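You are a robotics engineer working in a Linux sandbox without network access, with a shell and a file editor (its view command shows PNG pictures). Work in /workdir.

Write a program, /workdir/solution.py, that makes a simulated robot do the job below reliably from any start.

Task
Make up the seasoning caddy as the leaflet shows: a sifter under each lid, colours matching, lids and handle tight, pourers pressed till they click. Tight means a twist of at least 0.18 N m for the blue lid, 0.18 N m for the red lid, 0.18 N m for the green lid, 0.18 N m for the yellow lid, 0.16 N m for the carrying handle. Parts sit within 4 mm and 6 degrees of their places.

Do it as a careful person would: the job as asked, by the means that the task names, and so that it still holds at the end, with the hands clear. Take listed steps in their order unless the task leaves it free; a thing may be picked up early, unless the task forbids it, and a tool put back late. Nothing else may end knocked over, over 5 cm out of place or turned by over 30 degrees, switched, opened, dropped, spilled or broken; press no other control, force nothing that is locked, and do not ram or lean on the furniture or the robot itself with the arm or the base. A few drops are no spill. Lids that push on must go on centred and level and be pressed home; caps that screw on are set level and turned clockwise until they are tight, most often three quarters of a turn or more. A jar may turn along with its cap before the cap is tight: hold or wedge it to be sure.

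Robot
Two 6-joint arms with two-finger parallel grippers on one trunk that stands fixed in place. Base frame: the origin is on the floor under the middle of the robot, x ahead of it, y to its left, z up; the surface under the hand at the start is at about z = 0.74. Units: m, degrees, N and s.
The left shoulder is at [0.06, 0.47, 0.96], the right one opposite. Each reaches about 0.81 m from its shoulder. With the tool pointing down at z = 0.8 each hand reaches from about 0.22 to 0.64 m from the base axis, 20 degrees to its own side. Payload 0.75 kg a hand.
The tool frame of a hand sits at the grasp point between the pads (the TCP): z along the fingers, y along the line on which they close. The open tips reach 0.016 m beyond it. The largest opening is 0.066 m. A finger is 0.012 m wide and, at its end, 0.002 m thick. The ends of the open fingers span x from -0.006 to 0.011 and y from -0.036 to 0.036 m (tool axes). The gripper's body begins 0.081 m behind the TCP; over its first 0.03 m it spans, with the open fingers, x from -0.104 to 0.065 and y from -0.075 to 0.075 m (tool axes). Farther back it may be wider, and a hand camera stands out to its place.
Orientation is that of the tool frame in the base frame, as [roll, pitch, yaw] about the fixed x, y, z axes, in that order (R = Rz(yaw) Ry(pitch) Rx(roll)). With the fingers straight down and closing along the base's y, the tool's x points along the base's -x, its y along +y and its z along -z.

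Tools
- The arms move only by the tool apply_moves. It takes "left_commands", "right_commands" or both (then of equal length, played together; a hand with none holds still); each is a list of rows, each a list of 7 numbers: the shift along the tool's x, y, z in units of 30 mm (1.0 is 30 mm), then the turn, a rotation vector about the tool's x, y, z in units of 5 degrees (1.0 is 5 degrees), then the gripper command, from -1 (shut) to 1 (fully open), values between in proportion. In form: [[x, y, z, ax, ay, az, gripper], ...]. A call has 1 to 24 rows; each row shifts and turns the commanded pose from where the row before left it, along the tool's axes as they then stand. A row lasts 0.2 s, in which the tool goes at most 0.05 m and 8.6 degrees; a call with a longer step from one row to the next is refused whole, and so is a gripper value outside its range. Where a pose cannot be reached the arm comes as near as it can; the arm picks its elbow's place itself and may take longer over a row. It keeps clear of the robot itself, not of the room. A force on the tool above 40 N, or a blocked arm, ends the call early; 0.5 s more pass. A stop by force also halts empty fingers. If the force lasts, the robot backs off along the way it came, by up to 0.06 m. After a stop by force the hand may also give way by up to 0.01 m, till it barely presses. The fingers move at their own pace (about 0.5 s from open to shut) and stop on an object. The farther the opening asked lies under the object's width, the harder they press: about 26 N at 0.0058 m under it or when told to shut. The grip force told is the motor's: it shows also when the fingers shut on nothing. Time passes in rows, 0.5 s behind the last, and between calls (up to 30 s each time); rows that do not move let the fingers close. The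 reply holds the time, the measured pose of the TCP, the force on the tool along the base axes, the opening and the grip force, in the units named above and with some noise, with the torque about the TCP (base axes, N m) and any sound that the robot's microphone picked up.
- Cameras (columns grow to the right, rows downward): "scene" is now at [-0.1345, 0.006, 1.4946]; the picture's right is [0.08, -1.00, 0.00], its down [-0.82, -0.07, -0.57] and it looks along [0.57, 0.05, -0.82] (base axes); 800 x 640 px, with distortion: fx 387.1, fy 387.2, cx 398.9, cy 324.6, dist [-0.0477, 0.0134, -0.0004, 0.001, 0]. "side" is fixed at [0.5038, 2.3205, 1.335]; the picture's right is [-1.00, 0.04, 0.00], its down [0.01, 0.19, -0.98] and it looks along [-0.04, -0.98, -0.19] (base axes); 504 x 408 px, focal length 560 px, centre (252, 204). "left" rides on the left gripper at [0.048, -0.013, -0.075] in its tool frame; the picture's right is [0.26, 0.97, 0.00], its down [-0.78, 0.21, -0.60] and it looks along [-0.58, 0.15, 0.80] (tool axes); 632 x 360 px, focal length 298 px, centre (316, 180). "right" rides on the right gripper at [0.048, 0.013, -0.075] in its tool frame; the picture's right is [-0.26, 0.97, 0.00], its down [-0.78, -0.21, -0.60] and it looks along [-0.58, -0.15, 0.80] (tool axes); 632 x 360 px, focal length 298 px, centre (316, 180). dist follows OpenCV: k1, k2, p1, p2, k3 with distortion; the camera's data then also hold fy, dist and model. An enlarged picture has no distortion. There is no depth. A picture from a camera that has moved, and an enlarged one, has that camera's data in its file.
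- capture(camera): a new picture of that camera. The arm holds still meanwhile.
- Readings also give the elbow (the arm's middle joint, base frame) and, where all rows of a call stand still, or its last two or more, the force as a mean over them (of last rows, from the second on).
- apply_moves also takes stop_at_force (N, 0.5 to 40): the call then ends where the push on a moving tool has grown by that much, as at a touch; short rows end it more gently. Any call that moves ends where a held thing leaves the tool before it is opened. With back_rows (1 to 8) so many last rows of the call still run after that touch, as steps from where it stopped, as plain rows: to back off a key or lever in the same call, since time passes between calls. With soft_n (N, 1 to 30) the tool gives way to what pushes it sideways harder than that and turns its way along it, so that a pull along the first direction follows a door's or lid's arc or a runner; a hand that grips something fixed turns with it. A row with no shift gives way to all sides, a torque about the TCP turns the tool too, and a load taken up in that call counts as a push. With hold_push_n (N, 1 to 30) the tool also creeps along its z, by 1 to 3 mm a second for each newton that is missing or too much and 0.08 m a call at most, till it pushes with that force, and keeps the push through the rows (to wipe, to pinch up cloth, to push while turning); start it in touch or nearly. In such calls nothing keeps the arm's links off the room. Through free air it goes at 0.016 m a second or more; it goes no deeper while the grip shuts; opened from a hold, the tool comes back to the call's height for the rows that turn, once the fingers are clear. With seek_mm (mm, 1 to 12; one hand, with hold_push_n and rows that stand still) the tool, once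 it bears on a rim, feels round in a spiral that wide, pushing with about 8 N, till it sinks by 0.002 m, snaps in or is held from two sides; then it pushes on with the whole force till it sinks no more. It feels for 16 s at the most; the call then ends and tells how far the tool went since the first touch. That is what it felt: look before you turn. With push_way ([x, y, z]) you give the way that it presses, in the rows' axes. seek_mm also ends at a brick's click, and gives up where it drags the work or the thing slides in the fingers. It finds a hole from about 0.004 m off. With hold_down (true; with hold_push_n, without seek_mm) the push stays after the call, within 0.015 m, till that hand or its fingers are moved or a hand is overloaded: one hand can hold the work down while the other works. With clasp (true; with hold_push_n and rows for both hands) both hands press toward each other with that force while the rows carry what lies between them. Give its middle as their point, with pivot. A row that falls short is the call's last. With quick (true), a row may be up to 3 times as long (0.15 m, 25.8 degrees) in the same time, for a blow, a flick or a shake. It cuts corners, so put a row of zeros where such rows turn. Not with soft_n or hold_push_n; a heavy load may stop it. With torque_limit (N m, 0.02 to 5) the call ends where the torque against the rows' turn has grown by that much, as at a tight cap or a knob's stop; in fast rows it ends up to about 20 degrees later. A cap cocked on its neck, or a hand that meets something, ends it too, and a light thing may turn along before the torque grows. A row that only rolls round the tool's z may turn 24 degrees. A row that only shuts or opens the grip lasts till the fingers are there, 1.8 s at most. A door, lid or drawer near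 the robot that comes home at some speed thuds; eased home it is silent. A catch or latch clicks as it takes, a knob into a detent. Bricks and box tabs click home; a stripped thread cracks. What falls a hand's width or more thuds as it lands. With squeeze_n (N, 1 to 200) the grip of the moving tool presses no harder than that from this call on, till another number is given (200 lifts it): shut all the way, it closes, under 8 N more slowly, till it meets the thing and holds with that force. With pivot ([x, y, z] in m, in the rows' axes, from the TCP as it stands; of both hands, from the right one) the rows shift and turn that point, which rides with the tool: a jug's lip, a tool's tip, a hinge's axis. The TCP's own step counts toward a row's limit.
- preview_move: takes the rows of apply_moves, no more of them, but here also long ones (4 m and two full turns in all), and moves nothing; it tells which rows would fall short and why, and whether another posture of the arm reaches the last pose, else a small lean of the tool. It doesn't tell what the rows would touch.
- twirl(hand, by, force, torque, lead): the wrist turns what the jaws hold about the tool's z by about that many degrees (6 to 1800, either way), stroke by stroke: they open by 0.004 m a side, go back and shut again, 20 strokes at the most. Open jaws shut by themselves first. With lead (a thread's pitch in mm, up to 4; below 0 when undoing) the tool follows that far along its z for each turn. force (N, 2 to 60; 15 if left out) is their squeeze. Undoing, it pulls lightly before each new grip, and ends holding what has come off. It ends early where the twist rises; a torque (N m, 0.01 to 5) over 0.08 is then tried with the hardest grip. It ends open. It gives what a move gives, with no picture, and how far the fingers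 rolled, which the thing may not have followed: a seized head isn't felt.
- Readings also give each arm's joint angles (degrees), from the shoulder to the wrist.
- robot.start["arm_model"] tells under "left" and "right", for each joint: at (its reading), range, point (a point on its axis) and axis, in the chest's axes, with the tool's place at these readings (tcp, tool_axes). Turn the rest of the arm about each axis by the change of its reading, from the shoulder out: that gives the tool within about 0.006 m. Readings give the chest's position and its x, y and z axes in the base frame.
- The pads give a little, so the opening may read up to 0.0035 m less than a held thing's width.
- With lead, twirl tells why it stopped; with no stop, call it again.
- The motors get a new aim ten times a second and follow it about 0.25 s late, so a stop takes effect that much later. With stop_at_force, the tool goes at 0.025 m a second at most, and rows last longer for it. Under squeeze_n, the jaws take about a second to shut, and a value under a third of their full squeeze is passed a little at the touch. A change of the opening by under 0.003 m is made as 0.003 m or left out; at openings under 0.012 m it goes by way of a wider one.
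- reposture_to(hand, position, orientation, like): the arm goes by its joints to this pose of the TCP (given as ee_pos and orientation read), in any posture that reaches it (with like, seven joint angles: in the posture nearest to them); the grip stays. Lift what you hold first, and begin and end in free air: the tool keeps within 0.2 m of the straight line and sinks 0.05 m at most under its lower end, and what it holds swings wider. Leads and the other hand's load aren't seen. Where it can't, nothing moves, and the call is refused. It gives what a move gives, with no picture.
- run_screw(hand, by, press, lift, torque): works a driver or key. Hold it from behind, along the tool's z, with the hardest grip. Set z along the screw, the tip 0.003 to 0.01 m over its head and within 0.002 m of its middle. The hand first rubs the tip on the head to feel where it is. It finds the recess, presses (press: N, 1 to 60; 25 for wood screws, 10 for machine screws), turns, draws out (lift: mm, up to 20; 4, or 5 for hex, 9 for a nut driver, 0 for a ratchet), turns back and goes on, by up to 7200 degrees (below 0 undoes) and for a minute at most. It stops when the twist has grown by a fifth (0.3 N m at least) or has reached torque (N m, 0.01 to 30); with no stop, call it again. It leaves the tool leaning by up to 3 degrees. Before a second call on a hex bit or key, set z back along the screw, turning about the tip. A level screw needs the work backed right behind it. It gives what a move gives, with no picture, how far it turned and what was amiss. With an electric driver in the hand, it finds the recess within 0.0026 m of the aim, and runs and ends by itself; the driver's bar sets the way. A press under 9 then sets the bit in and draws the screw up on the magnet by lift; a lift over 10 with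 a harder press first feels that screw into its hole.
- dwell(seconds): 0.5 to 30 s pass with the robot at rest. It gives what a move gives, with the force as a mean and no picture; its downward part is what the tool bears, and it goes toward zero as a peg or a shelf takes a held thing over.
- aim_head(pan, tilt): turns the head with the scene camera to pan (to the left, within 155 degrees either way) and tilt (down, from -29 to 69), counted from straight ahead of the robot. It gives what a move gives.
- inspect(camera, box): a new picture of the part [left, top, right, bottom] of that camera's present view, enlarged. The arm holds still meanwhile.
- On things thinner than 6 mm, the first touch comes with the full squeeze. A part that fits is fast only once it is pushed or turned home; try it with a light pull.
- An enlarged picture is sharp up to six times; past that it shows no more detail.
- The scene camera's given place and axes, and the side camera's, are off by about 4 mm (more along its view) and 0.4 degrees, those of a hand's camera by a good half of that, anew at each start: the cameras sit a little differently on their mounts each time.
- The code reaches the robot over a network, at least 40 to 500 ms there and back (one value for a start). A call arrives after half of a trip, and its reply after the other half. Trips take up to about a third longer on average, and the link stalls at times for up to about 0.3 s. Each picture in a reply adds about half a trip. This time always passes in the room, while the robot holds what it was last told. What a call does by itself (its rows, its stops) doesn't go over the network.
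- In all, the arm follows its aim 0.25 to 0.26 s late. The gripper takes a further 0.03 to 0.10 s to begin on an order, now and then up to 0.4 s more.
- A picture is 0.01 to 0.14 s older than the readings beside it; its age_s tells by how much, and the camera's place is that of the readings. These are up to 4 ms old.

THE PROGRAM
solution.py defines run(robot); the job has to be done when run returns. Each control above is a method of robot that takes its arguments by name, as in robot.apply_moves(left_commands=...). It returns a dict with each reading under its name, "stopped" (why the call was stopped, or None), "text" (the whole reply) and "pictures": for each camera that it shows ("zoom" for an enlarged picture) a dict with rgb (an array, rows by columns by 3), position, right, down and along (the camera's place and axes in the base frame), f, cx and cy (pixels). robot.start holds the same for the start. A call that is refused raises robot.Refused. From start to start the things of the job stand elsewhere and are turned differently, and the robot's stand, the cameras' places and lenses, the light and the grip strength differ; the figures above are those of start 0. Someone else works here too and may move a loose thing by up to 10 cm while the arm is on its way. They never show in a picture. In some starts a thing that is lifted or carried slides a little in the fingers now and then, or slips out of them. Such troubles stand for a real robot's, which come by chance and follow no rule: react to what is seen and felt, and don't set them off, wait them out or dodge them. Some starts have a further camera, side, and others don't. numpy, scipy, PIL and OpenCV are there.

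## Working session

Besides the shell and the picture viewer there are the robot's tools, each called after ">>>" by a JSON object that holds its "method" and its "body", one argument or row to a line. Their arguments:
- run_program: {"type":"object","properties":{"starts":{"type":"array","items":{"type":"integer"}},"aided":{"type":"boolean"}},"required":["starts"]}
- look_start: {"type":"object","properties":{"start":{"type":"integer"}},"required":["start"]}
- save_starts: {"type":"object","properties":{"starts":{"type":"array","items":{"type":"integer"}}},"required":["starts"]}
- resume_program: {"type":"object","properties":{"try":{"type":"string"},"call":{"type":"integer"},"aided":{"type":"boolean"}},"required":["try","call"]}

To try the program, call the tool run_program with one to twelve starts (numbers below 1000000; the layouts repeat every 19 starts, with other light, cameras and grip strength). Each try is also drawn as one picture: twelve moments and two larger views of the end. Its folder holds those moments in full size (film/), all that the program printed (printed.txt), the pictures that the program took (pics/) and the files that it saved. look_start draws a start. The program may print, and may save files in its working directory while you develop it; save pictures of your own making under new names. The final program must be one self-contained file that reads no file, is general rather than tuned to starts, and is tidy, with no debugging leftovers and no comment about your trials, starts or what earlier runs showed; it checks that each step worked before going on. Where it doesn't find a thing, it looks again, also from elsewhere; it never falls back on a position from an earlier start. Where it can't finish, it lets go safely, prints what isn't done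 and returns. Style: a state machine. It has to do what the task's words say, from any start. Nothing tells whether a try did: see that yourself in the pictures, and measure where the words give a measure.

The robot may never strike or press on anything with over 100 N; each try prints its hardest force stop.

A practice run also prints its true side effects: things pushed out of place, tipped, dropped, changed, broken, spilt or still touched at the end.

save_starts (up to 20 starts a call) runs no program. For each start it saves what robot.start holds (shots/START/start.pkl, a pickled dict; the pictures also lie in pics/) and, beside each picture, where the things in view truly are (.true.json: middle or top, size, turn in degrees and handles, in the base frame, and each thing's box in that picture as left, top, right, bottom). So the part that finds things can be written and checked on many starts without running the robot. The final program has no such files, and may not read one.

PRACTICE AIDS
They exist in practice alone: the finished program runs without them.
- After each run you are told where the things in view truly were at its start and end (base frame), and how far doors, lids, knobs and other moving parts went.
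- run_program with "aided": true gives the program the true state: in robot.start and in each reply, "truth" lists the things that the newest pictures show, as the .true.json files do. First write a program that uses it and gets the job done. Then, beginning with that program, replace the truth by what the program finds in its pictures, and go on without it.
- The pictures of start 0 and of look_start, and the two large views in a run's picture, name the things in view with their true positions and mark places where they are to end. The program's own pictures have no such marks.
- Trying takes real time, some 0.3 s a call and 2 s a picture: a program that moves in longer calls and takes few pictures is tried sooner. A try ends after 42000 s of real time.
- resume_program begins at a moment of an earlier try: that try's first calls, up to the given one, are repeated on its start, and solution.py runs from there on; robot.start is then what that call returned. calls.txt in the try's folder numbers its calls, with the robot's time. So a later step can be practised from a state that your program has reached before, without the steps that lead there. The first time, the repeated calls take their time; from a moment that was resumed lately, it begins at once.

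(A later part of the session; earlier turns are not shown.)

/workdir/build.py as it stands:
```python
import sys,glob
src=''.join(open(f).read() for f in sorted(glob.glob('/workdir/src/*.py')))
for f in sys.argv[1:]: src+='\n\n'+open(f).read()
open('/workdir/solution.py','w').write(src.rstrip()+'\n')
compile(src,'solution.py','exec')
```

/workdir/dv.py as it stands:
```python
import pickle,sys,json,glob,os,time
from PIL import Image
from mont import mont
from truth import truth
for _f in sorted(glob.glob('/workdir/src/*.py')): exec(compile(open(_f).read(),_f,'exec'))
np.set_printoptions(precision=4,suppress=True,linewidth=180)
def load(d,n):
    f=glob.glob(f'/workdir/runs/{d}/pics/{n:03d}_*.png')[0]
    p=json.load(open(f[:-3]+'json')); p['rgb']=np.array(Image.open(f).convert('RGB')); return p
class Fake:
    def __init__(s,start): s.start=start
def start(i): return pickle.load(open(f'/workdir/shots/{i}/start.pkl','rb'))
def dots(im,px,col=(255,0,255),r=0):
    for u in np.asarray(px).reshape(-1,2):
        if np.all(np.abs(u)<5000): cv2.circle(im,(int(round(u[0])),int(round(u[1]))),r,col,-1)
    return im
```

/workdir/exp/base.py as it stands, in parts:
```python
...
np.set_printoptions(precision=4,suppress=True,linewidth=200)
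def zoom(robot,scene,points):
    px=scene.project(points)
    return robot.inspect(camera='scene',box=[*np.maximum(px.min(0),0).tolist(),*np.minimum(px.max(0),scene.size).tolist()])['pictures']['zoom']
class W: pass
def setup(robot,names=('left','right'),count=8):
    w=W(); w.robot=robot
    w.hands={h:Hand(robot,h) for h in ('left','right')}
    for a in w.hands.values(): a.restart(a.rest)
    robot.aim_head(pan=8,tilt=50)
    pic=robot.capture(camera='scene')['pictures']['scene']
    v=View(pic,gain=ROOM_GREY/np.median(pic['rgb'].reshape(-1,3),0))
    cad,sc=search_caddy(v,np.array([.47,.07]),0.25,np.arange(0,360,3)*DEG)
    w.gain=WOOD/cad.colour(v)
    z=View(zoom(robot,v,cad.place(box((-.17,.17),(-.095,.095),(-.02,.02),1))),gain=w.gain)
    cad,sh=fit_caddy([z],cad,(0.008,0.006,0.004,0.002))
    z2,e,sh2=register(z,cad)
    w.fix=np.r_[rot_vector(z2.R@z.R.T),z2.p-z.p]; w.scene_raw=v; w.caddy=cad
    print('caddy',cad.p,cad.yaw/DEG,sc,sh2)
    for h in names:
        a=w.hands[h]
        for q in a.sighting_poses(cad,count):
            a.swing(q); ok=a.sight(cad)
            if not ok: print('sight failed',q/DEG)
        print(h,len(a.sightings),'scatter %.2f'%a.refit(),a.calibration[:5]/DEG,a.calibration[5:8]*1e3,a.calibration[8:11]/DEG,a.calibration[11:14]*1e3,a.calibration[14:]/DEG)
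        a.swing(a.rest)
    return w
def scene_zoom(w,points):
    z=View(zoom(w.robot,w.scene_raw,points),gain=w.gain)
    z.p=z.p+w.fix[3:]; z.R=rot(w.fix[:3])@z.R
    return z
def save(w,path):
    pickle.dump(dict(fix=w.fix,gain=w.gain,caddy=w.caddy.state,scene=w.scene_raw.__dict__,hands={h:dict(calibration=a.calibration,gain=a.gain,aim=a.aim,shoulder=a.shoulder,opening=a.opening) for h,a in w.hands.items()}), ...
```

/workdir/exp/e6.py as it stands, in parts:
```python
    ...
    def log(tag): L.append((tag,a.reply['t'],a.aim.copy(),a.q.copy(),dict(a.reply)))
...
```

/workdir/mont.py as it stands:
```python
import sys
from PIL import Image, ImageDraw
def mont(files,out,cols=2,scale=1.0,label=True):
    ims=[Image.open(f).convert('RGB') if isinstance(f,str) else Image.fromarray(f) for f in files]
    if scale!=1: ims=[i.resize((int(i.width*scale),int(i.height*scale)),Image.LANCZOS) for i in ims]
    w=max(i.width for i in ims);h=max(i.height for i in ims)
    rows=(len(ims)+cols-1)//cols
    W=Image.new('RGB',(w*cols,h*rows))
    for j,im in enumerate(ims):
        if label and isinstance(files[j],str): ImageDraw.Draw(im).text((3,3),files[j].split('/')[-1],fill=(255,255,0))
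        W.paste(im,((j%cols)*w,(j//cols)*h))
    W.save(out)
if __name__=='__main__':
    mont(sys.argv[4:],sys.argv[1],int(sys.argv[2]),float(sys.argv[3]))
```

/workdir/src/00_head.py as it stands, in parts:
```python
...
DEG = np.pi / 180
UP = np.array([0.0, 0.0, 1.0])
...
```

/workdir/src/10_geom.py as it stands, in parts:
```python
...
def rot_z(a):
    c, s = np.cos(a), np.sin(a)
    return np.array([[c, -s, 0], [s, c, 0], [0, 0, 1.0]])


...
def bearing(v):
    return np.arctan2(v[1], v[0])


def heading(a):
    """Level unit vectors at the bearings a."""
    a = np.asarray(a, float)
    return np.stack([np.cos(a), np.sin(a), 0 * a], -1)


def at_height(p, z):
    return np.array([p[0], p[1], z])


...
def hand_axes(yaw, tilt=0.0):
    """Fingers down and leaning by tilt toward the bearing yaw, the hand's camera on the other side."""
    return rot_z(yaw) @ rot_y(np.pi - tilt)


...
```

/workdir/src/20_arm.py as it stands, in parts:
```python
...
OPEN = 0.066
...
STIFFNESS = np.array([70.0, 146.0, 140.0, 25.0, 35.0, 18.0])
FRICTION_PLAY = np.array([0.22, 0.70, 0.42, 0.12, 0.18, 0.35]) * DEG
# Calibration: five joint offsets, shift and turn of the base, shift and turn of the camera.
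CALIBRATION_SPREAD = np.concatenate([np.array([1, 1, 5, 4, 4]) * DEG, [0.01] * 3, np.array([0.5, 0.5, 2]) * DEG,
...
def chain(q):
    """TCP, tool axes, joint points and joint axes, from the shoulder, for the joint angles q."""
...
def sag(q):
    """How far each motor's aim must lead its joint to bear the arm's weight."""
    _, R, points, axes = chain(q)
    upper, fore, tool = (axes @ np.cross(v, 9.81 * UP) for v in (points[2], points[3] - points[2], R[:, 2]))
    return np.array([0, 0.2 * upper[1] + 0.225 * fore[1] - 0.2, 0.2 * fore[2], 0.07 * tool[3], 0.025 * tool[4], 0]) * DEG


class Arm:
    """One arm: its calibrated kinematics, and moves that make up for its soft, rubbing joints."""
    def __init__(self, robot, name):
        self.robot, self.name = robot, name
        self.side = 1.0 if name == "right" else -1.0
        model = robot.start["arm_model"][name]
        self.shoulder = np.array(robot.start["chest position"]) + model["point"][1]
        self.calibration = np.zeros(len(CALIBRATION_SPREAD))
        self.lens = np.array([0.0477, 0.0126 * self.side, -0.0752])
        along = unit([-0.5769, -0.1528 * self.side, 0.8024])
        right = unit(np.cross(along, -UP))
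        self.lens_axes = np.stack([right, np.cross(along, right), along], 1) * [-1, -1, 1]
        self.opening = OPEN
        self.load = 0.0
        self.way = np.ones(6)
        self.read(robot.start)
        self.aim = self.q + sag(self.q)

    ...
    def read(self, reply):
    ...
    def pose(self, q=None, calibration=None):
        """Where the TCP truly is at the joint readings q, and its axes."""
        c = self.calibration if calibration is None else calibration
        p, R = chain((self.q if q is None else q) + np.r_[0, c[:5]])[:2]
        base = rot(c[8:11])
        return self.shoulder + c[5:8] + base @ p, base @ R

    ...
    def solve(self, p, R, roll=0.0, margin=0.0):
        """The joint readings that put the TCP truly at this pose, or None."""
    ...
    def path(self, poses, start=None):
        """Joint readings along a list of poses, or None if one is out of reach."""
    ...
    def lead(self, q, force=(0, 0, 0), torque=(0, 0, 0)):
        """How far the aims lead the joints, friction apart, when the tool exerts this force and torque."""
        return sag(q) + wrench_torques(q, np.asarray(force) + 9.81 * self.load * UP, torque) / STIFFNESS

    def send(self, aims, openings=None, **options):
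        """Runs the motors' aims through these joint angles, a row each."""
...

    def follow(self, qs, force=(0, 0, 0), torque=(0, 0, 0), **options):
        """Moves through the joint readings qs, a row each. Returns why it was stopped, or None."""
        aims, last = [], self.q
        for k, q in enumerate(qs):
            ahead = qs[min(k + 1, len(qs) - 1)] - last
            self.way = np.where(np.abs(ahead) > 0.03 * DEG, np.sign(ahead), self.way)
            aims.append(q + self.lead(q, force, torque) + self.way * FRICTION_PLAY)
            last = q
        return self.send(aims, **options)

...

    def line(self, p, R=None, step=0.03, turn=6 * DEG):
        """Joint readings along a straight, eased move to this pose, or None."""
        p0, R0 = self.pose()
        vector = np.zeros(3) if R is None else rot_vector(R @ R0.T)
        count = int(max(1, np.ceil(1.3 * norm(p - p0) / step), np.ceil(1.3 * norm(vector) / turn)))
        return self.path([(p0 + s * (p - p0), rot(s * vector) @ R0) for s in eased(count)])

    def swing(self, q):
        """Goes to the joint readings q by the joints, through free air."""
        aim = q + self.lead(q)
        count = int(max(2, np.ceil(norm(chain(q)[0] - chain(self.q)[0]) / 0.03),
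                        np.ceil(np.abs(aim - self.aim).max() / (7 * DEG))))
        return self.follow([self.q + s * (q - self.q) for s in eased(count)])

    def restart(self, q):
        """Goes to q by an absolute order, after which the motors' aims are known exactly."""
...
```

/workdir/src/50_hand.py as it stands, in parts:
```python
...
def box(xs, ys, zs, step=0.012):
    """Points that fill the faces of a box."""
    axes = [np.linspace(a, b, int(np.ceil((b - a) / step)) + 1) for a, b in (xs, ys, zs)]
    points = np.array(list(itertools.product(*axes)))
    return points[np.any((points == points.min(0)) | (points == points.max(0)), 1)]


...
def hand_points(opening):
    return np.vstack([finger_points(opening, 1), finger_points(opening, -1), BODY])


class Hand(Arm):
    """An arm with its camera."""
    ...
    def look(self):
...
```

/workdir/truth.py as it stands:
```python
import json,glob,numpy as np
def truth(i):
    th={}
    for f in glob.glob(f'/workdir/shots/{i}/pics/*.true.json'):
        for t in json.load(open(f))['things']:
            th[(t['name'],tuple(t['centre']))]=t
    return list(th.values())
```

```bash
cd /workdir; cat > tmp/t.py <<'E'
import sys; sys.path.insert(0,'/workdir')
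from dv import *
L=pickle.load(open('runs/010_start0/log.pkl','rb'))
q0=L[0][3]; a0=L[0][2]; p0=np.array(L[0][4]['left_ee_pos'])
for tag,t,aim,q,r in L: print(tag,'%.2f %.2f'%tuple((aim-a0)[4:]/DEG),' '.join('%5.2f'%x for x in (q-q0)/DEG),'|',' '.join('%4.1f'%x for x in r['left_force']))
E
python3 tmp/t.py
```

```text
start 0.00 0.00  0.00  0.00  0.00  0.00  0.00  0.00 | 10.4 -12.4  0.2
zero1 0.00 0.00 -0.00 -0.06  0.08 -0.00 -0.04  0.10 | 10.0 -11.4  0.3
zero1 0.00 0.00  0.01 -0.07  0.08  0.00 -0.03  0.10 |  9.2 -11.3 -1.0
zero1 0.00 0.00  0.01 -0.08  0.09  0.00 -0.02  0.10 |  9.4 -10.7  0.1
zero1 0.00 0.00  0.01 -0.12  0.15  0.00 -0.04  0.10 |  8.9 -9.9  1.0
zero1 0.00 0.00  0.02 -0.13  0.15  0.01 -0.02  0.10 |  8.1 -10.4 -0.5
zero1 0.00 0.00  0.03 -0.14  0.15  0.01 -0.07  0.10 |  7.7 -9.0 -1.1
zero1 0.00 0.00  0.03 -0.15  0.16  0.01 -0.06  0.10 |  6.4 -8.6 -0.9
zero1 0.00 0.00  0.03 -0.18  0.20  0.01 -0.10  0.10 |  8.2 -8.0  0.8
zero5 0.00 0.00  0.05 -0.20  0.21  0.02 -0.07  0.10 |  7.3 -8.5 -0.2
zero5 0.00 0.00  0.07 -0.25  0.24 -0.01 -0.08  0.10 |  6.4 -8.1 -1.1
zero5 0.00 0.00  0.08 -0.28  0.27 -0.01 -0.03  0.10 |  6.8 -7.6 -0.1
zero5 0.00 0.00  0.09 -0.35  0.34 -0.01 -0.08  0.10 |  5.5 -6.2 -0.8
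zero5 0.00 0.00  0.09 -0.37  0.33 -0.01 -0.07  0.10 |  5.0 -6.0 -0.2
q5 0.05 0.00  0.09 -0.38  0.34 -0.00 -0.06  0.10 |  5.6 -5.9  0.8
q5 0.10 0.00  0.09 -0.39  0.35 -0.01 -0.05  0.10 |  5.1 -6.2 -0.3
q5 0.15 0.00  0.09 -0.40  0.35 -0.00 -0.04  0.10 |  9.5 -9.8  0.6
q5 0.20 0.00  0.09 -0.46  0.43 -0.00 -0.08  0.10 |  9.3 -11.1  0.1
q5 0.25 0.00  0.09 -0.47  0.58 -0.00 -0.23  0.10 |  9.0 -9.8  0.1
q5 0.30 0.00  0.10 -0.48  0.58 -0.00 -0.22  0.20 |  9.7 -11.4  1.6
q5 0.35 0.00  0.10 -0.51  0.64 -0.00 -0.24  0.20 |  8.4 -10.8 -0.1
q5 0.40 0.00  0.12 -0.51  0.63  0.01 -0.25  0.20 |  9.9 -11.2  0.5
q5 0.45 0.00  0.12 -0.53  0.67  0.01 -0.26  0.20 |  8.1 -9.1  2.0
q5 0.50 0.00  0.12 -0.57  0.72  0.01 -0.28  0.20 |  8.0 -10.7  0.5
q5 0.55 0.00  0.13 -0.59  0.96  0.01 -0.34  0.20 | 10.6 -11.3 -0.5
q5 0.60 0.00  0.13 -0.61  0.97 -0.09  0.08  0.20 |  3.8 -3.5 -3.3
q5 0.65 0.00  0.13 -0.64  0.99 -0.09  0.06  0.20 |  4.0 -4.5 -1.5
q5 0.70 0.00  0.13 -0.65  0.99 -0.09  0.07  0.20 |  4.2 -5.1 -1.7
q5 0.75 0.00  0.14 -0.67  0.97 -0.08  0.16  0.20 |  2.3 -3.9 -3.0
q5 0.80 0.00  0.13 -0.67  0.94 -0.09  0.14  0.20 |  2.2 -2.8 -2.7
q5 0.85 0.00  0.14 -0.68  0.93 -0.08  0.13  0.20 |  2.5 -3.2 -3.3
q5 0.90 0.00  0.14 -0.70  0.93 -0.08  0.14  0.20 |  7.1 -7.8  0.3
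q5 0.95 0.00  0.15 -0.74  0.97 -0.08  0.45  0.20 |  0.7 -1.0 -2.9
q5 1.00 0.00  0.15 -0.76  0.98 -0.08  0.46  0.20 |  1.4 -0.5 -2.5
q5 1.05 0.00  0.15 -0.77  0.98 -0.08  0.47  0.20 |  5.8 -7.0 -1.8
q5 1.10 0.00  0.16 -0.77  0.96 -0.08  0.45  0.20 |  6.8 -7.6  0.3
q5 1.15 0.00  0.15 -0.80  1.00 -0.08  0.40  0.20 |  5.9 -7.8  0.0
q5 1.20 0.00  0.17 -0.84  1.05 -0.11  0.38  0.20 |  5.7 -7.7 -0.3
q5 1.25 0.00  0.17 -0.84  1.05 -0.11  0.38  0.20 |  5.5 -7.1 -0.1
q5 1.30 0.00  0.15 -0.86  1.28 -0.12  0.26  0.20 |  9.4 -11.3  0.7
q5 1.35 0.00  0.18 -0.87  1.28 -0.21  0.57  0.20 |  4.4 -5.4 -1.6
q5 1.40 0.00  0.18 -0.86  1.25 -0.21  0.64  0.20 |  4.6 -4.3 -2.5
q5 1.45 0.00  0.18 -0.88  1.24 -0.21  0.64  0.20 |  3.2 -4.1 -1.6
q5 1.50 0.00  0.18 -0.89  1.24 -0.21  0.64  0.20 |  3.4 -3.9 -1.9
q6 1.50 0.10  0.21 -0.93  1.25 -0.20  0.92  0.60 | -0.1  0.5 -2.0
q6 1.50 0.20  0.19 -0.95  1.24 -0.00  0.92  0.60 |  0.9 -1.1 -1.7
q6 1.50 0.30  0.20 -0.95  1.23 -0.00  0.92  0.60 |  1.1 -1.6 -1.9
q6 1.50 0.40  0.20 -0.97  1.23 -0.00  0.92  0.60 |  0.2 -1.5 -1.4
q6 1.50 0.50  0.18 -0.97  1.23 -0.01  1.12  0.80 | -4.3  3.8 -3.3
q6 1.50 0.60  0.19 -0.95  1.15 -0.01  1.23  0.80 | -5.1  5.9 -3.8
q6 1.50 0.70  0.19 -0.96  1.13 -0.01  1.22  0.80 | -3.0  3.3 -3.7
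q6 1.50 0.80  0.17 -0.99  1.14 -0.01  1.24  0.80 | -4.3  3.4 -3.6
q6 1.50 0.90  0.19 -0.98  1.06 -0.01  0.85  1.00 |  4.8 -5.2  0.8
q6 1.50 1.00  0.22 -1.02  1.11 -0.09  0.83  1.30 |  2.6 -3.2 -1.4
q6 1.50 1.10  0.22 -1.02  1.11 -0.09  0.83  1.30 |  1.5 -2.7 -1.7
q6 1.50 1.20  0.22 -1.03  1.11 -0.09  0.84  1.30 |  2.0 -1.8 -1.6
q6 1.50 1.30  0.22 -1.04  1.11 -0.09  0.84  1.30 |  1.8 -1.3 -1.0
q6 1.50 1.40  0.18 -1.02  1.10 -0.11  1.06  1.50 | -1.7  1.2 -1.6
q6 1.50 1.50  0.18 -1.03  1.08 -0.11  1.05  1.50 | -2.4  1.8 -1.8
q6 1.50 1.60  0.18 -1.04  1.08 -0.11  1.05  1.50 |  2.7 -2.9 -1.0
q6 1.50 1.70  0.18 -1.04  1.08 -0.11  1.05  1.50 |  2.0 -2.5 -0.2
q6 1.50 1.80  0.17 -1.05  1.08 -0.11  1.06  1.70 | -0.3  0.5 -2.3
q6 1.50 1.90  0.17 -1.06  1.07 -0.11  1.06  1.70 | -1.1  1.2 -1.6
q6 1.50 2.00  0.19 -1.07  1.06 -0.20  1.05  1.90 |  0.5 -0.9 -1.1
```

```bash
cd /workdir; cat > exp/e6.py <<'E'
def run(robot):
    a=Hand(robot,'left'); b=Hand(robot,'right'); b.restart(b.rest)
    q=a.solve(np.array([.40,.1,.93]),hand_axes(-45*DEG)); a.restart(q)
    L=[]
    def log(tag): L.append((tag,a.reply['t'],a.aim.copy(),a.q.copy(),dict(a.reply)))
    a.send([a.q+sag(a.q)]); a0=a.aim.copy(); e=np.eye(6)*DEG
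    log('start')
    for k in range(10): a.send([a.aim+e[5]*2]); log('roll2')
    for k in range(8): a.send([a.aim+e[5]*x for x in (2,4,6)]); log('roll246')
    for k in range(8): a.send([a.aim+e[5]*x for x in (1,0,1,0)]); log('dither')
    for k in range(8): a.send([a.aim+e[4]*x for x in (-2,-1,0)]); log('q5back')
    for k in range(8): a.send([a.aim+e[4]*x for x in (-2,-1,-.5,-.25,-.1,0)]); log('q5slow')
    pickle.dump(L,open('log.pkl','wb'))
E
python3 build.py exp/base.py exp/e6.py
```

```text
(no output)
```

>>> {"method": "run_program", "body": {
  "starts": [0]
}}

```text
start 0: the program ran to its end; ended at 65 s after 45 calls; force stops 0; side effects: none; picture: runs/011_start0/film.png
truly, at the start (base frame, m): bamboo caddy middle [0.448, -0.01, 0.761], turned -170.0 degrees; salt jar middle [0.466, 0.286, 0.779], turned 54.0 degrees; sifter middle [0.468, -0.296, 0.749], turned -125.0 degrees; chilli jar middle [0.309, 0.276, 0.775], turned -66.0 degrees; sifter middle [0.37, -0.37, 0.749], turned 69.0 degrees; pepper jar middle [0.398, 0.29, 0.779], turned -90.0 degrees; sifter middle [0.372, -0.442, 0.749], turned 88.0 degrees; cumin jar middle [0.488, 0.375, 0.779], turned -90.0 degrees; sifter middle [0.328, -0.295, 0.745], turned 90.0 degrees; soy cruet middle [0.555, 0.277, 0.796], turned 126.0 degrees; vinegar cruet middle [0.561, 0.371, 0.796], turned -94.0 degrees; toothpick holder middle [0.555, 0.214, 0.774], turned -81.0 degrees; blue lid middle [0.592, -0.358, 0.755], turned -87.0 degrees; red lid middle [0.573, -0.435, 0.755], turned -90.0 degrees; green lid middle [0.488, -0.435, 0.755], turned -90.0 degrees; yellow lid middle [0.515, -0.372, 0.755], turned 86.0 degrees
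truly, at the end (base frame, m): bamboo caddy middle [0.448, -0.01, 0.761], turned -170.0 degrees; salt jar middle [0.466, 0.286, 0.779], turned 54.0 degrees; sifter middle [0.468, -0.296, 0.749], turned -125.0 degrees; chilli jar middle [0.309, 0.276, 0.775], turned -66.0 degrees; sifter middle [0.37, -0.37, 0.749], turned 69.0 degrees; pepper jar middle [0.398, 0.29, 0.779], turned -90.0 degrees; sifter middle [0.372, -0.442, 0.749], turned 88.0 degrees; cumin jar middle [0.488, 0.375, 0.779], turned -90.0 degrees; sifter middle [0.328, -0.295, 0.745], turned 90.0 degrees; soy cruet middle [0.555, 0.277, 0.796], turned 126.0 degrees; vinegar cruet middle [0.561, 0.371, 0.796], turned -94.0 degrees; toothpick holder middle [0.555, 0.214, 0.774], turned -81.0 degrees; blue lid middle [0.592, -0.358, 0.755], turned -87.0 degrees; red lid middle [0.573, -0.435, 0.755], turned -90.0 degrees; green lid middle [0.488, -0.435, 0.755], turned -90.0 degrees; yellow lid middle [0.515, -0.372, 0.755], turned 86.0 degrees
```

```bash
cd /workdir; cat > tmp/t.py <<'E'
import sys; sys.path.insert(0,'/workdir')
from dv import *
L=pickle.load(open('runs/011_start0/log.pkl','rb'))
q0=L[0][3]; a0=L[0][2]
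def tau(r,q):
    p,R,pts,ax=chain(q)
    F=np.array(r.get('left_mean force',r['left_force'])); T=np.array(r['left_ft_torque'])
    return np.r_[np.cross(ax[:3],pts[3]-pts[:3])@F,ax[3:]@T]
for tag,t,aim,q,r in L: print(tag.ljust(7),' '.join('%5.2f'%x for x in (q+sag(q)-aim)/DEG),'|',' '.join('%5.2f'%x for x in (q+sag(q)-tau(r,q)/STIFFNESS-aim)/DEG))
E
python3 tmp/t.py
```

```text
start   -0.01 -0.02  0.09 -0.00 -0.10  0.10 | -0.09 -0.26 -0.09 -0.15  0.05  0.13
roll2   -0.02 -0.02  0.07 -0.01  0.02 -0.30 |  0.02 -0.38 -0.26 -0.12  0.23 -0.08
roll2   -0.00 -0.02  0.02 -0.10  0.08 -0.30 |  0.40 -0.37 -0.18 -0.15  0.17  0.11
roll2   -0.02 -0.02  0.00 -0.11  0.06 -0.30 |  0.34 -0.13 -0.07 -0.23  0.08 -0.04
roll2   -0.02 -0.02  0.03 -0.01 -0.22 -0.40 |  0.39 -0.40  0.20 -0.11 -0.31 -0.05
roll2   -0.02 -0.02  0.03 -0.11 -0.21 -0.40 |  0.12 -0.60  0.10 -0.23 -0.31 -0.14
roll2   -0.01 -0.04  0.01 -0.11 -0.12  0.00 |  0.39 -0.28  0.29 -0.04 -0.31  0.32
roll2   -0.01 -0.07  0.05 -0.21 -0.16 -0.20 |  0.18 -0.57  0.11 -0.42 -0.24  0.22
roll2    0.01 -0.07  0.04  0.00 -0.17 -0.30 |  0.26 -0.25  0.25  0.19 -0.18  0.11
roll2    0.01 -0.07  0.04  0.00 -0.17 -0.40 |  0.51 -0.20 -0.05 -0.06 -0.08  0.11
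roll2   -0.00 -0.08  0.04 -0.00 -0.16 -0.40 |  0.04 -0.41  0.17 -0.06 -0.25 -0.02
roll246 -0.01 -0.07  0.00 -0.10 -0.11 -0.20 |  0.40 -0.47 -0.24 -0.19  0.03  0.28
roll246 -0.01 -0.11 -0.02  0.10 -0.01 -0.20 | -0.06 -0.33 -0.19  0.09  0.15  0.28
roll246 -0.01 -0.12 -0.02 -0.00 -0.01 -0.50 | -0.19 -0.39  0.03 -0.13 -0.22 -0.12
roll246  0.01 -0.13 -0.01  0.00  0.11 -0.30 |  0.07 -0.24 -0.27  0.14  0.32  0.08
roll246 -0.00 -0.15 -0.00 -0.00  0.07 -0.40 | -0.02 -0.39 -0.07 -0.16 -0.18 -0.14
roll246  0.01 -0.16  0.00 -0.10 -0.02 -0.50 | -0.30 -0.45 -0.05 -0.19 -0.23 -0.12
roll246  0.01 -0.12 -0.03 -0.10  0.13 -0.40 |  0.27 -0.32 -0.06 -0.20 -0.01 -0.02
roll246 -0.01 -0.14 -0.00 -0.11 -0.03 -0.30 |  0.44 -0.41  0.28 -0.18 -0.21  0.15
dither   0.05 -0.15  0.00 -0.08  0.18  0.40 | -0.33 -0.07 -0.14 -0.24  0.06 -0.14
dither   0.04 -0.12 -0.07 -0.08  0.19  0.50 |  0.27 -0.18 -0.26 -0.21  0.05  0.22
dither   0.04 -0.12 -0.09 -0.09  0.17  0.60 | -0.18 -0.26 -0.03 -0.28 -0.01  0.16
dither  -0.00 -0.15 -0.08 -0.10  0.10  0.50 |  0.30 -0.43 -0.17 -0.25 -0.09  0.22
dither   0.01 -0.16 -0.07  0.00  0.01  0.40 |  0.02 -0.39 -0.06 -0.23 -0.15 -0.11
dither   0.00 -0.16 -0.06  0.20  0.02  0.30 | -0.26 -0.28 -0.14  0.32  0.22 -0.02
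dither   0.01 -0.18 -0.07  0.21 -0.29  0.40 |  0.03 -0.46  0.25  0.09 -0.48  0.37
dither   0.02 -0.16 -0.08  0.11 -0.11  0.40 | -0.25 -0.34  0.04 -0.06 -0.28  0.08
q5back  -0.00 -0.22 -0.01 -0.00 -0.30  0.20 |  0.24 -0.21  0.16 -0.04 -0.07  0.26
q5back   0.03 -0.20 -0.07 -0.09 -0.07  0.20 |  0.40 -0.58 -0.35 -0.31  0.15  0.30
q5back   0.03 -0.19  0.20  0.11 -0.51  0.20 | -0.38 -0.75  0.23  0.24 -0.30  0.17
q5back   0.00 -0.21  0.28  0.00 -0.41  0.20 | -0.03 -0.64  0.23 -0.11 -0.24  0.30
q5back  -0.01 -0.23  0.32 -0.10 -0.42  0.20 |  0.01 -0.40  0.17 -0.28 -0.25  0.26
q5back   0.01 -0.24  0.31  0.11 -0.72  0.20 | -0.36 -0.76  0.65  0.23 -0.53  0.26
q5back   0.01 -0.21  0.44  0.11 -0.72  0.20 |  0.09 -0.64  0.59  0.27 -0.50  0.14
q5back  -0.03 -0.24  0.43 -0.01 -0.61  0.20 |  0.39 -0.37  0.40 -0.08 -0.39  0.36
q5slow   0.01 -0.22  0.51  0.00 -0.33  0.20 |  0.16 -0.50  0.23 -0.13 -0.12  0.27
q5slow  -0.01 -0.24  0.52  0.10 -0.51  0.20 |  0.08 -0.57  0.48  0.21 -0.35  0.17
q5slow   0.01 -0.27  0.54  0.10 -0.68  0.20 |  0.17 -0.71  0.81  0.01 -0.68  0.07
q5slow  -0.00 -0.31  0.61  0.10 -0.89  0.20 | -0.13 -0.72  0.79  0.17 -0.75  0.30
q5slow  -0.00 -0.33  0.79  0.00 -0.94  0.20 | -0.18 -0.87  1.16  0.03 -1.15  0.07
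q5slow  -0.00 -0.32  0.80 -0.00 -0.24  0.20 | -0.12 -0.35  0.29 -0.15 -0.07  0.23
q5slow   0.01 -0.31  0.74  0.10 -0.51  0.20 | -0.15 -0.49  0.48  0.18 -0.36  0.14
q5slow   0.00 -0.34  0.75  0.00 -0.99  0.20 | -0.10 -0.68  0.99 -0.08 -0.80  0.14
```

```bash
cd /workdir; cat > exp/e6.py <<'E'
def run(robot):
    a=Hand(robot,'left'); b=Hand(robot,'right'); b.restart(b.rest)
    q=a.solve(np.array([.40,.1,.93]),hand_axes(-45*DEG)); a.restart(q)
    L=[]; rng=np.random.default_rng(0)
    BAND=np.array([.25,.75,-.47,.15,.22,.42])*DEG
    def shake(q,bias,hold,env):
        base=q+a.lead(q)+bias
        aims=[base+(-1)**(len(env)-k+1)*x*BAND for k,x in enumerate(env) for _ in range(hold)]+[base]
        a.send(aims)
    for trial in range(18):
        mode=trial%3
        bear=-45*DEG+rng.uniform(-.1,.5); p=a.shoulder+heading(bear)*rng.uniform(.42,.58); p[2]=.88
        R=hand_axes(bear+rng.uniform(-1,1))
        a.swing(a.solve(p+[0,0,.04],R)); qs=a.line(p,R); a.follow(qs); q=qs[-1]
        err=lambda p: (rot_z(-bear)@(a.pose()[0]-p)*1e3).round(1)
        out=[err(p)]; bias=np.zeros(6); goal=p.copy()
        hold,env=[(2,np.linspace(1.7,.7,11)),(1,np.linspace(2.6,.8,22)),(2,np.linspace(1.6,.8,5))][mode]
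        for it in range(3):
            shake(a.solve(goal,R,q[5]),0,hold,env); out.append(err(p))
            if it==0: dq=((a.q-q)/DEG).round(2)
            goal-=a.pose()[0]-p
        print(mode,*out,dq)
E
python3 build.py exp/base.py exp/e6.py
```

```text
(no output)
```

>>> {"method": "run_program", "body": {
  "starts": [0]
}}

```text
start 0: the program ran to its end; ended at 327 s after 92 calls; force stops 0; side effects: none; picture: runs/012_start0/film.png
truly, at the start (base frame, m): bamboo caddy middle [0.448, -0.01, 0.761], turned -170.0 degrees; salt jar middle [0.466, 0.286, 0.779], turned 54.0 degrees; sifter middle [0.468, -0.296, 0.749], turned -125.0 degrees; chilli jar middle [0.309, 0.276, 0.775], turned -66.0 degrees; sifter middle [0.37, -0.37, 0.749], turned 69.0 degrees; pepper jar middle [0.398, 0.29, 0.779], turned -90.0 degrees; sifter middle [0.372, -0.442, 0.749], turned 88.0 degrees; cumin jar middle [0.488, 0.375, 0.779], turned -90.0 degrees; sifter middle [0.328, -0.295, 0.745], turned 90.0 degrees; soy cruet middle [0.555, 0.277, 0.796], turned 126.0 degrees; vinegar cruet middle [0.561, 0.371, 0.796], turned -94.0 degrees; toothpick holder middle [0.555, 0.214, 0.774], turned -81.0 degrees; blue lid middle [0.592, -0.358, 0.755], turned -87.0 degrees; red lid middle [0.573, -0.435, 0.755], turned -90.0 degrees; green lid middle [0.488, -0.435, 0.755], turned -90.0 degrees; yellow lid middle [0.515, -0.372, 0.755], turned 86.0 degrees
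truly, at the end (base frame, m): bamboo caddy middle [0.448, -0.01, 0.761], turned -170.0 degrees; salt jar middle [0.466, 0.286, 0.779], turned 54.0 degrees; sifter middle [0.468, -0.296, 0.749], turned -125.0 degrees; chilli jar middle [0.309, 0.276, 0.775], turned -66.0 degrees; sifter middle [0.37, -0.37, 0.749], turned 69.0 degrees; pepper jar middle [0.398, 0.29, 0.779], turned -90.0 degrees; sifter middle [0.372, -0.442, 0.749], turned 88.0 degrees; cumin jar middle [0.488, 0.375, 0.779], turned -90.0 degrees; sifter middle [0.328, -0.295, 0.745], turned 90.0 degrees; soy cruet middle [0.555, 0.277, 0.796], turned 126.0 degrees; vinegar cruet middle [0.561, 0.371, 0.796], turned -94.0 degrees; toothpick holder middle [0.555, 0.214, 0.774], turned -81.0 degrees; blue lid middle [0.592, -0.358, 0.755], turned -87.0 degrees; red lid middle [0.573, -0.435, 0.755], turned -90.0 degrees; green lid middle [0.488, -0.435, 0.755], turned -90.0 degrees; yellow lid middle [0.515, -0.372, 0.755], turned 86.0 degrees
0 [ 0.8 -0.7  1.8] [-1.  -0.4  0.2] [0.4 0.1 0.1] [ 0.9 -0.1  0.6] [-0.05 -0.04  0.02  0.01  0.27 -0.  ]
1 [0.3 0.6 1.9] [ 0.3 -0.7  1.8] [1.1 0.  2.1] [-1.   0.5 -3.7] [-0.07 -0.31  0.22 -0.01 -0.25 -0.  ]
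2 [ 0.8 -0.6  0.8] [ 0.8  0.2 -0.6] [-0.4  0.1  0.5] [-0.7  0.6 -0.3] [ 0.01  0.28 -0.4   0.01  0.18  0.1 ]
0 [ 0.6 -2.5  3.1] [-0.5 -0.2  1. ] [-0.8  0.3 -0.3] [ 1.2 -0.8  0.8] [-0.13 -0.1  -0.01  0.3   0.2  -0.08]
1 [1.  0.9 2.7] [-0.9 -1.   1.6] [-0.2  0.9 -1.3] [0.7 0.7 0.1] [-0.13 -0.17 -0.08  0.    0.46  0.02]
2 [0.9 0.4 2. ] [ 0.9  1.8 -2.4] [-0.9 -1.8  1.4] [-0.2  1.   1.5] [ 0.11  0.55 -0.57  0.21  0.21  0.15]
0 [ 2.2 -2.   0.3] [-0.4  0.3  0.8] [-0.7 -1.3 -1.5] [1.2 0.2 0.6] [-0.04 -0.03 -0.12  0.21  0.31 -0.05]
1 [0.8 0.7 2.3] [-0.5 -1.4  1. ] [ 0.6 -0.8  0.3] [ 0.5  0.3 -2. ] [-0.12 -0.12  0.01 -0.09  0.18 -0.23]
2 [ 1.7 -1.3  1.1] [-1.9 -0.8 -0.4] [ 1.3  1.  -0.1] [ 0.4 -0.5  0.6] [-0.05 -0.21  0.44 -0.11 -0.07 -0.12]
0 [-1.4 -1.2  1.5] [-2.6 -0.5 -0.7] [ 0.1 -0.1 -1.4] [0.7 0.7 2.4] [-0.12 -0.3   0.68  0.19 -0.06 -0.06]
1 [-0.1 -0.9  0.9] [-0.9 -0.8  0. ] [-0.8  0.1  0.7] [ 2.2 -0.2 -0.5] [-0.1  -0.17  0.28  0.01 -0.11 -0.11]
2 [ 0.9 -2.5  0.7] [-1.9 -2.  -0.7] [ 0.8  0.4 -1. ] [1.  0.4 1.2] [-0.19 -0.02  0.17 -0.11  0.29 -0.14]
0 [-0.3 -0.7  1.6] [-0.  -1.8  0.4] [-1.3  1.8 -0.2] [ 1.3 -1.2  0.1] [-0.19 -0.27  0.42 -0.   -0.38 -0.16]
1 [-1.  -2.2  1.1] [-1.7 -1.7  0.5] [ 0.3 -0.3 -2.2] [ 1.3 -0.4  2. ] [-0.27 -0.32  0.47  0.2  -0.07 -0.31]
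2 [-0.8 -0.7 -1.4] [-0.3 -1.  -2. ] [-1.2 -1.4  1.3] [0.4 1.1 1.1] [-0.2   0.13  0.18  0.2  -0.27 -0.22]
0 [ 0.7 -0.8  0.6] [-2.  -1.7  0.5] [ 0.9  0.4 -0.6] [-1.4 -0.7 -0.8] [-0.21 -0.33  0.44 -0.01  0.   -0.18]
1 [ 0.4 -1.9  1.2] [ 1.7 -1.5  2.2] [-2.6 -1.  -2.5] [ 1.1 -0.5  1. ] [-0.19 -0.04 -0.35  0.09 -0.03 -0.2 ]
2 [ 0.  -1.5  1.8] [ 0.7 -0.6  1.5] [ 0.  -0.5 -1.2] [-0.4 -1.2 -0.2] [-0.1  -0.08 -0.15  0.1  -0.01 -0.18]
```

```bash
cd /workdir; python3 - <<'E'
s=open('src/20_arm.py').read()
a=s.index('    def follow(self'); b=s.index('    def line(self')
new='''    def follow(self, qs, force=(0, 0, 0), torque=(0, 0, 0), free=True, **options):
        """Moves through the joint readings qs, a row each. Returns why it was stopped, or None."""
        aims, first, last = [], self.q, self.q
        for k, q in enumerate(qs):
            ahead = qs[min(k + 1, len(qs) - 1)] - last
            moving = np.abs(ahead) > STILL
            way = np.sign(ahead) * moving if k == 0 else np.where(moving, np.sign(ahead), way)
            aims.append(q + self.lead(q, force, torque) + self.play[:, 0] + way * self.play[:, 1])
            last = np.where(moving, q, last)
        stopped = self.send(aims, **options)
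        if free and not stopped:
            self.learn_play(way * (way * (self.q - first) > 0.12 * DEG))
        return stopped

    def learn_play(self, way):
        """Learns from the joints that have just slid how far their aims must lead: a bias, and friction."""
        self.play_spread[:, 0, 0] += (0.05 * DEG) ** 2
        for j in np.nonzero(way)[0]:
            h, spread = np.array([1.0, way[j]]), self.play_spread[j]
            surprise = (self.aim - self.q - self.lead(self.q))[j] - h @ self.play[j]
            gain = spread @ h / (h @ spread @ h + (0.15 * DEG) ** 2)
            self.play[j] += gain * np.clip(surprise, -0.5 * DEG, 0.5 * DEG)
            self.play_spread[j] = spread - np.outer(gain, h @ spread)

'''
s=s[:a]+new+s[b:]
s=s.replace("        self.way = np.ones(6)\n","        self.play = np.stack([0 * FRICTION_PLAY, FRICTION_PLAY], 1)\n        self.play_spread = np.tile(np.eye(2) * (0.12 * DEG) ** 2, (6, 1, 1))\n")
s=s.replace("# Calibration: five","STILL = np.array([0.04, 0.05, 0.08, 0.1, 0.1, 0.2]) * DEG\n# Calibration: five")
open('src/20_arm.py','w').write(s)
E
cat > exp/e6.py <<'E'
def run(robot):
    H={h:Hand(robot,h) for h in ('left','right')}
    for a in H.values(): a.restart(a.rest)
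    rng=np.random.default_rng(0)
    for a in H.values():
        E=[]
        for trial in range(12):
            bear=(45*DEG-rng.uniform(-.1,.5))*a.side; p=a.shoulder+heading(bear)*rng.uniform(.42,.58); p[2]=.88
            R=hand_axes(bear+rng.uniform(-1,1))
            a.swing(a.solve(p+[0,0,.06],R)); out=[]
            for dz in (.02,.012,.006,.003,0,-.003):
                a.follow(a.line(p+dz*UP,R)); out.append(rot_z(-bear)@(a.pose()[0]-p-dz*UP)*1e3)
            E.append(out)
        E=np.array(E); print('mean',E.mean(0).T.round(1),'\nsd',E.std(0).T.round(1),'\nplay',(a.play.T/DEG).round(2))
        a.swing(a.rest)
E
python3 build.py exp/base.py exp/e6.py
```

```text
(no output)
```

>>> {"method": "run_program", "body": {
  "starts": [0]
}}

```text
start 0: the program crashed; ended at 217 s after 159 calls; force stops 0; side effects: none; picture: runs/013_start0/film.png
truly, at the start (base frame, m): bamboo caddy middle [0.448, -0.01, 0.761], turned -170.0 degrees; salt jar middle [0.466, 0.286, 0.779], turned 54.0 degrees; sifter middle [0.468, -0.296, 0.749], turned -125.0 degrees; chilli jar middle [0.309, 0.276, 0.775], turned -66.0 degrees; sifter middle [0.37, -0.37, 0.749], turned 69.0 degrees; pepper jar middle [0.398, 0.29, 0.779], turned -90.0 degrees; sifter middle [0.372, -0.442, 0.749], turned 88.0 degrees; cumin jar middle [0.488, 0.375, 0.779], turned -90.0 degrees; sifter middle [0.328, -0.295, 0.745], turned 90.0 degrees; soy cruet middle [0.555, 0.277, 0.796], turned 126.0 degrees; vinegar cruet middle [0.561, 0.371, 0.796], turned -94.0 degrees; toothpick holder middle [0.555, 0.214, 0.774], turned -81.0 degrees; blue lid middle [0.592, -0.358, 0.755], turned -87.0 degrees; red lid middle [0.573, -0.435, 0.755], turned -90.0 degrees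; green lid middle [0.488, -0.435, 0.755], turned -90.0 degrees; yellow lid middle [0.515, -0.372, 0.755], turned 86.0 degrees
truly, at the end (base frame, m): bamboo caddy middle [0.448, -0.01, 0.761], turned -170.0 degrees; salt jar middle [0.466, 0.286, 0.779], turned 54.0 degrees; sifter middle [0.468, -0.296, 0.749], turned -125.0 degrees; chilli jar middle [0.309, 0.276, 0.775], turned -66.0 degrees; sifter middle [0.37, -0.37, 0.749], turned 69.0 degrees; pepper jar middle [0.398, 0.29, 0.779], turned -90.0 degrees; sifter middle [0.372, -0.442, 0.749], turned 88.0 degrees; cumin jar middle [0.488, 0.375, 0.779], turned -90.0 degrees; sifter middle [0.328, -0.295, 0.745], turned 90.0 degrees; soy cruet middle [0.555, 0.277, 0.796], turned 126.0 degrees; vinegar cruet middle [0.561, 0.371, 0.796], turned -94.0 degrees; toothpick holder middle [0.555, 0.214, 0.774], turned -81.0 degrees; blue lid middle [0.592, -0.358, 0.755], turned -87.0 degrees; red lid middle [0.573, -0.435, 0.755], turned -90.0 degrees; green lid middle [0.488, -0.435, 0.755], turned -90.0 degrees; yellow lid middle [0.515, -0.372, 0.755], turned 86.0 degrees
mean [[-0.1 -0.   0.1  0.2  0.1  0.1]
 [-0.2 -0.2 -0.2 -0.3 -0.  -0.2]
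 [ 0.8  0.1  0.2  0.1  0.2 -0.2]] 
sd [[0.7 0.4 0.5 0.4 0.5 0.6]
 [0.4 0.5 0.4 0.5 0.4 0.3]
 [0.9 0.8 0.8 0.7 1.2 0.9]] 
play [[ 0.07 -0.13  0.28 -0.12 -0.25  0.  ]
 [ 0.23  0.75  0.46  0.04  0.12  0.39]]
Traceback (most recent call last):
  File "solution.py", line 730, in run
    a.swing(a.solve(p+[0,0,.06],R)); out=[]
    ~~~~~~~^^^^^^^^^^^^^^^^^^^^^^^^
  File "solution.py", line 310, in swing
    aim = q + self.lead(q)
              ~~~~~~~~~^^^
  File "solution.py", line 242, in lead
    return sag(q) + wrench_torques(q, np.asarray(force) + 9.81 * self.load * UP, torque) / STIFFNESS
           ~~~^^^
  File "solution.py", line 164, in sag
    _, R, points, axes = chain(q)
                         ~~~~~^^^
  File "solution.py", line 128, in chain
    waist = rot_z(q[0])
                  ~^^^
TypeError: 'NoneType' object is not subscriptable
```

```bash
cd /workdir
cat > exp/dev.py <<'E'
import pickle, time, sys, types, os, glob
from PIL import Image
np.set_printoptions(precision=4,suppress=True,linewidth=200)
class Proxy:
    def __init__(s,robot): s.attach(robot); s.n=0; s.start={k:v for k,v in robot.start.items() if k!='pictures'}
    def attach(s,robot): s.__dict__['robot']=robot; s.Refused=robot.Refused
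    def __getstate__(s): return dict(n=s.n,start=s.start)
    def __setstate__(s,d): s.__dict__.update(d)
    def __getattr__(s,name):
        f=getattr(s.__dict__['robot'],name)
        def call(**k):
            s.n+=1; r=f(**k); s.last=r; return r
        return call
def _register():
    m=types.ModuleType(__name__); m.__dict__.update(globals()); sys.modules[__name__]=m
def checkpoint(w,name=''):
    _register(); pickle.dump(w,open(f'ck_{w.robot.n}.pkl','wb')); print('checkpoint',w.robot.n,name)
def restore(robot,run,n):
    _register(); w=pickle.load(open(glob.glob(f'/workdir/runs/{run}*/ck_{n}.pkl')[0],'rb')); w.robot.attach(robot); return w
def dump(name,obj):
    _register(); pickle.dump(obj,open(name+'.pkl','wb'))
E
python3 - <<'E'
s=open('exp/base.py').read()
s=s[s.index('def zoom'):s.index('def save')].replace("w=W(); w.robot=robot","w=W(); w.robot=robot=Proxy(robot)")
s+='''def true_at(w,name,k=0):
    """truth of the last scene picture, in my frame"""
    T=w.truth; c=[t for t in T if 'caddy' in t['name']][0]; t=[t for t in T if t['name']==name][k]
    return at_height(w.caddy0.p+rot_z(w.caddy0.yaw-c['yaw']*DEG)@(np.array(t['centre'])-c['centre']),t['foot_top_z'][0])
'''
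s=s.replace("w.caddy=cad\n","w.caddy=w.caddy0=cad\n").replace("['pictures']['scene']\n","['pictures']['scene']; w.truth=robot.last.get('truth')\n",1)
open('exp/base.py','w').write(s)
s=open('dv.py').read()
s+='''
import types
def unpickle(path):
    m=types.ModuleType('<run_path>'); g=dict(globals())
    for f in ('exp/dev.py','exp/base.py'): exec(open('/workdir/'+f).read(),g)
    m.__dict__.update(g); sys.modules['<run_path>']=m
    return pickle.load(open(glob.glob('/workdir/runs/'+path)[0],'rb'))
'''
open('dv.py','w').write(s)
E
cat > exp/e7.py <<'E'
def run(robot):
    w=setup(robot); checkpoint(w,'calibrated'); robot=w.robot
    L,Rr=w.hands['left'],w.hands['right']
    out={}
    out['trayL']=scene_zoom(w,box((.27,.62),(.16,.45),(.74,.82),1)); out['trayR']=scene_zoom(w,box((.27,.66),(-.5,-.19),(.74,.78),1))
    for name in ('pepper jar','salt jar','soy cruet','vinegar cruet','toothpick holder','sifter','yellow lid'):
        out['z '+name]=scene_zoom(w,true_at(w,name)+box((-.03,.03),(-.03,.03),(0,.1 if 'cru' in name else .06),1))
    def peek(a,name,p,z,yaws=(0,)):
        b=bearing(p-a.shoulder)
        for y in yaws:
            for tilt in (0,10,20,30):
                q=a.solve(at_height(p,z)-.03*heading(b+y),hand_axes(b+y,tilt*DEG)); 
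                if q is not None: break
            hi=a.solve(*(lambda p,R:(at_height(p,.95),R))(*a.pose(q)))
            a.swing(hi); a.follow(a.line(*a.pose(q))); out[f'{name} {y}']=a.look(); a.follow(a.line(at_height(a.pose()[0],.95)))
    for name,z in (('pepper jar',.84),('chilli jar',.83),('soy cruet',.87),('toothpick holder',.87)): peek(L,name,true_at(w,name),z,(0,1.2))
    for k,p in enumerate(([.405,.185,.74],[.325,.37,.74])): peek(L,f'pourer{k}',np.array(p),.84,(-1.2,0,1.2))
    L.swing(L.rest)
    for name,z in (('sifter',.80),('yellow lid',.80)): peek(Rr,name,true_at(w,name),z,(0,1.2))
    peek(Rr,'handle',np.array([.58,-.25,.74]),.83,(-1,0,1))
    for k,(yaw,tilt,roll) in enumerate(((90,45,0),(0,-35,0),(0,-35,90))):
        q=Rr.solve(np.array([.3,-.15,.95]),hand_axes(yaw*DEG,tilt*DEG)@rot_z(roll*DEG))
        if q is None: print('no',k); continue
        Rr.swing(q); p,R=Rr.pose(); out[f'hand{k}']=(scene_zoom(w,p+hand_points(OPEN)@R.T),p,R,Rr.width)
    dump('views',out)
E
python3 build.py exp/dev.py exp/base.py exp/e7.py
```

```text
(no output)
```

>>> {"method": "run_program", "body": {
  "starts": [0],
  "aided": true
}}

```text
start 0: the program ran to its end; ended at 291 s after 147 calls; force stops 0; side effects: none; picture: runs/014_start0/film.png
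truly, at the start (base frame, m): bamboo caddy middle [0.448, -0.01, 0.761], turned -170.0 degrees; salt jar middle [0.466, 0.286, 0.779], turned 54.0 degrees; sifter middle [0.468, -0.296, 0.749], turned -125.0 degrees; chilli jar middle [0.309, 0.276, 0.775], turned -66.0 degrees; sifter middle [0.37, -0.37, 0.749], turned 69.0 degrees; pepper jar middle [0.398, 0.29, 0.779], turned -90.0 degrees; sifter middle [0.372, -0.442, 0.749], turned 88.0 degrees; cumin jar middle [0.488, 0.375, 0.779], turned -90.0 degrees; sifter middle [0.328, -0.295, 0.745], turned 90.0 degrees; soy cruet middle [0.555, 0.277, 0.796], turned 126.0 degrees; vinegar cruet middle [0.561, 0.371, 0.796], turned -94.0 degrees; toothpick holder middle [0.555, 0.214, 0.774], turned -81.0 degrees; blue lid middle [0.592, -0.358, 0.755], turned -87.0 degrees; red lid middle [0.573, -0.435, 0.755], turned -90.0 degrees; green lid middle [0.488, -0.435, 0.755], turned -90.0 degrees; yellow lid middle [0.515, -0.372, 0.755], turned 86.0 degrees
truly, at the end (base frame, m): bamboo caddy middle [0.448, -0.01, 0.761], turned -170.0 degrees; salt jar middle [0.466, 0.286, 0.779], turned 54.0 degrees; sifter middle [0.468, -0.296, 0.749], turned -125.0 degrees; chilli jar middle [0.309, 0.276, 0.775], turned -66.0 degrees; sifter middle [0.37, -0.37, 0.749], turned 69.0 degrees; pepper jar middle [0.398, 0.29, 0.779], turned -90.0 degrees; sifter middle [0.372, -0.442, 0.749], turned 88.0 degrees; cumin jar middle [0.488, 0.375, 0.779], turned -90.0 degrees; sifter middle [0.328, -0.295, 0.745], turned 90.0 degrees; soy cruet middle [0.555, 0.277, 0.796], turned 126.0 degrees; vinegar cruet middle [0.561, 0.371, 0.796], turned -94.0 degrees; toothpick holder middle [0.555, 0.214, 0.774], turned -81.0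 degrees; blue lid middle [0.592, -0.358, 0.755], turned -87.0 degrees; red lid middle [0.573, -0.435, 0.755], turned -90.0 degrees; green lid middle [0.488, -0.435, 0.755], turned -90.0 degrees; yellow lid middle [0.515, -0.372, 0.755], turned 86.0 degrees
caddy [ 0.4426 -0.0104  0.765 ] 189.89597931261227 0.80059785 1.0
left 8 scatter 0.30 [ 0.2106  0.0452 -0.7922 -0.8641  0.46  ] [-11.7864  -1.163    0.329 ] [-0.0685 -0.2018  0.5422] [-4.0616 -1.1583  4.0359] [-0.3912  0.1252  0.1195]
right 8 scatter 0.37 [-0.6449  0.4288  1.6775  1.1194 -1.162 ] [ 1.6758 -4.1816  0.9046] [ 0.0397  0.3375 -0.1769] [-0.0863 -1.1803 -1.1592] [0.1463 0.0395 0.0332]
checkpoint 43 calibrated
```

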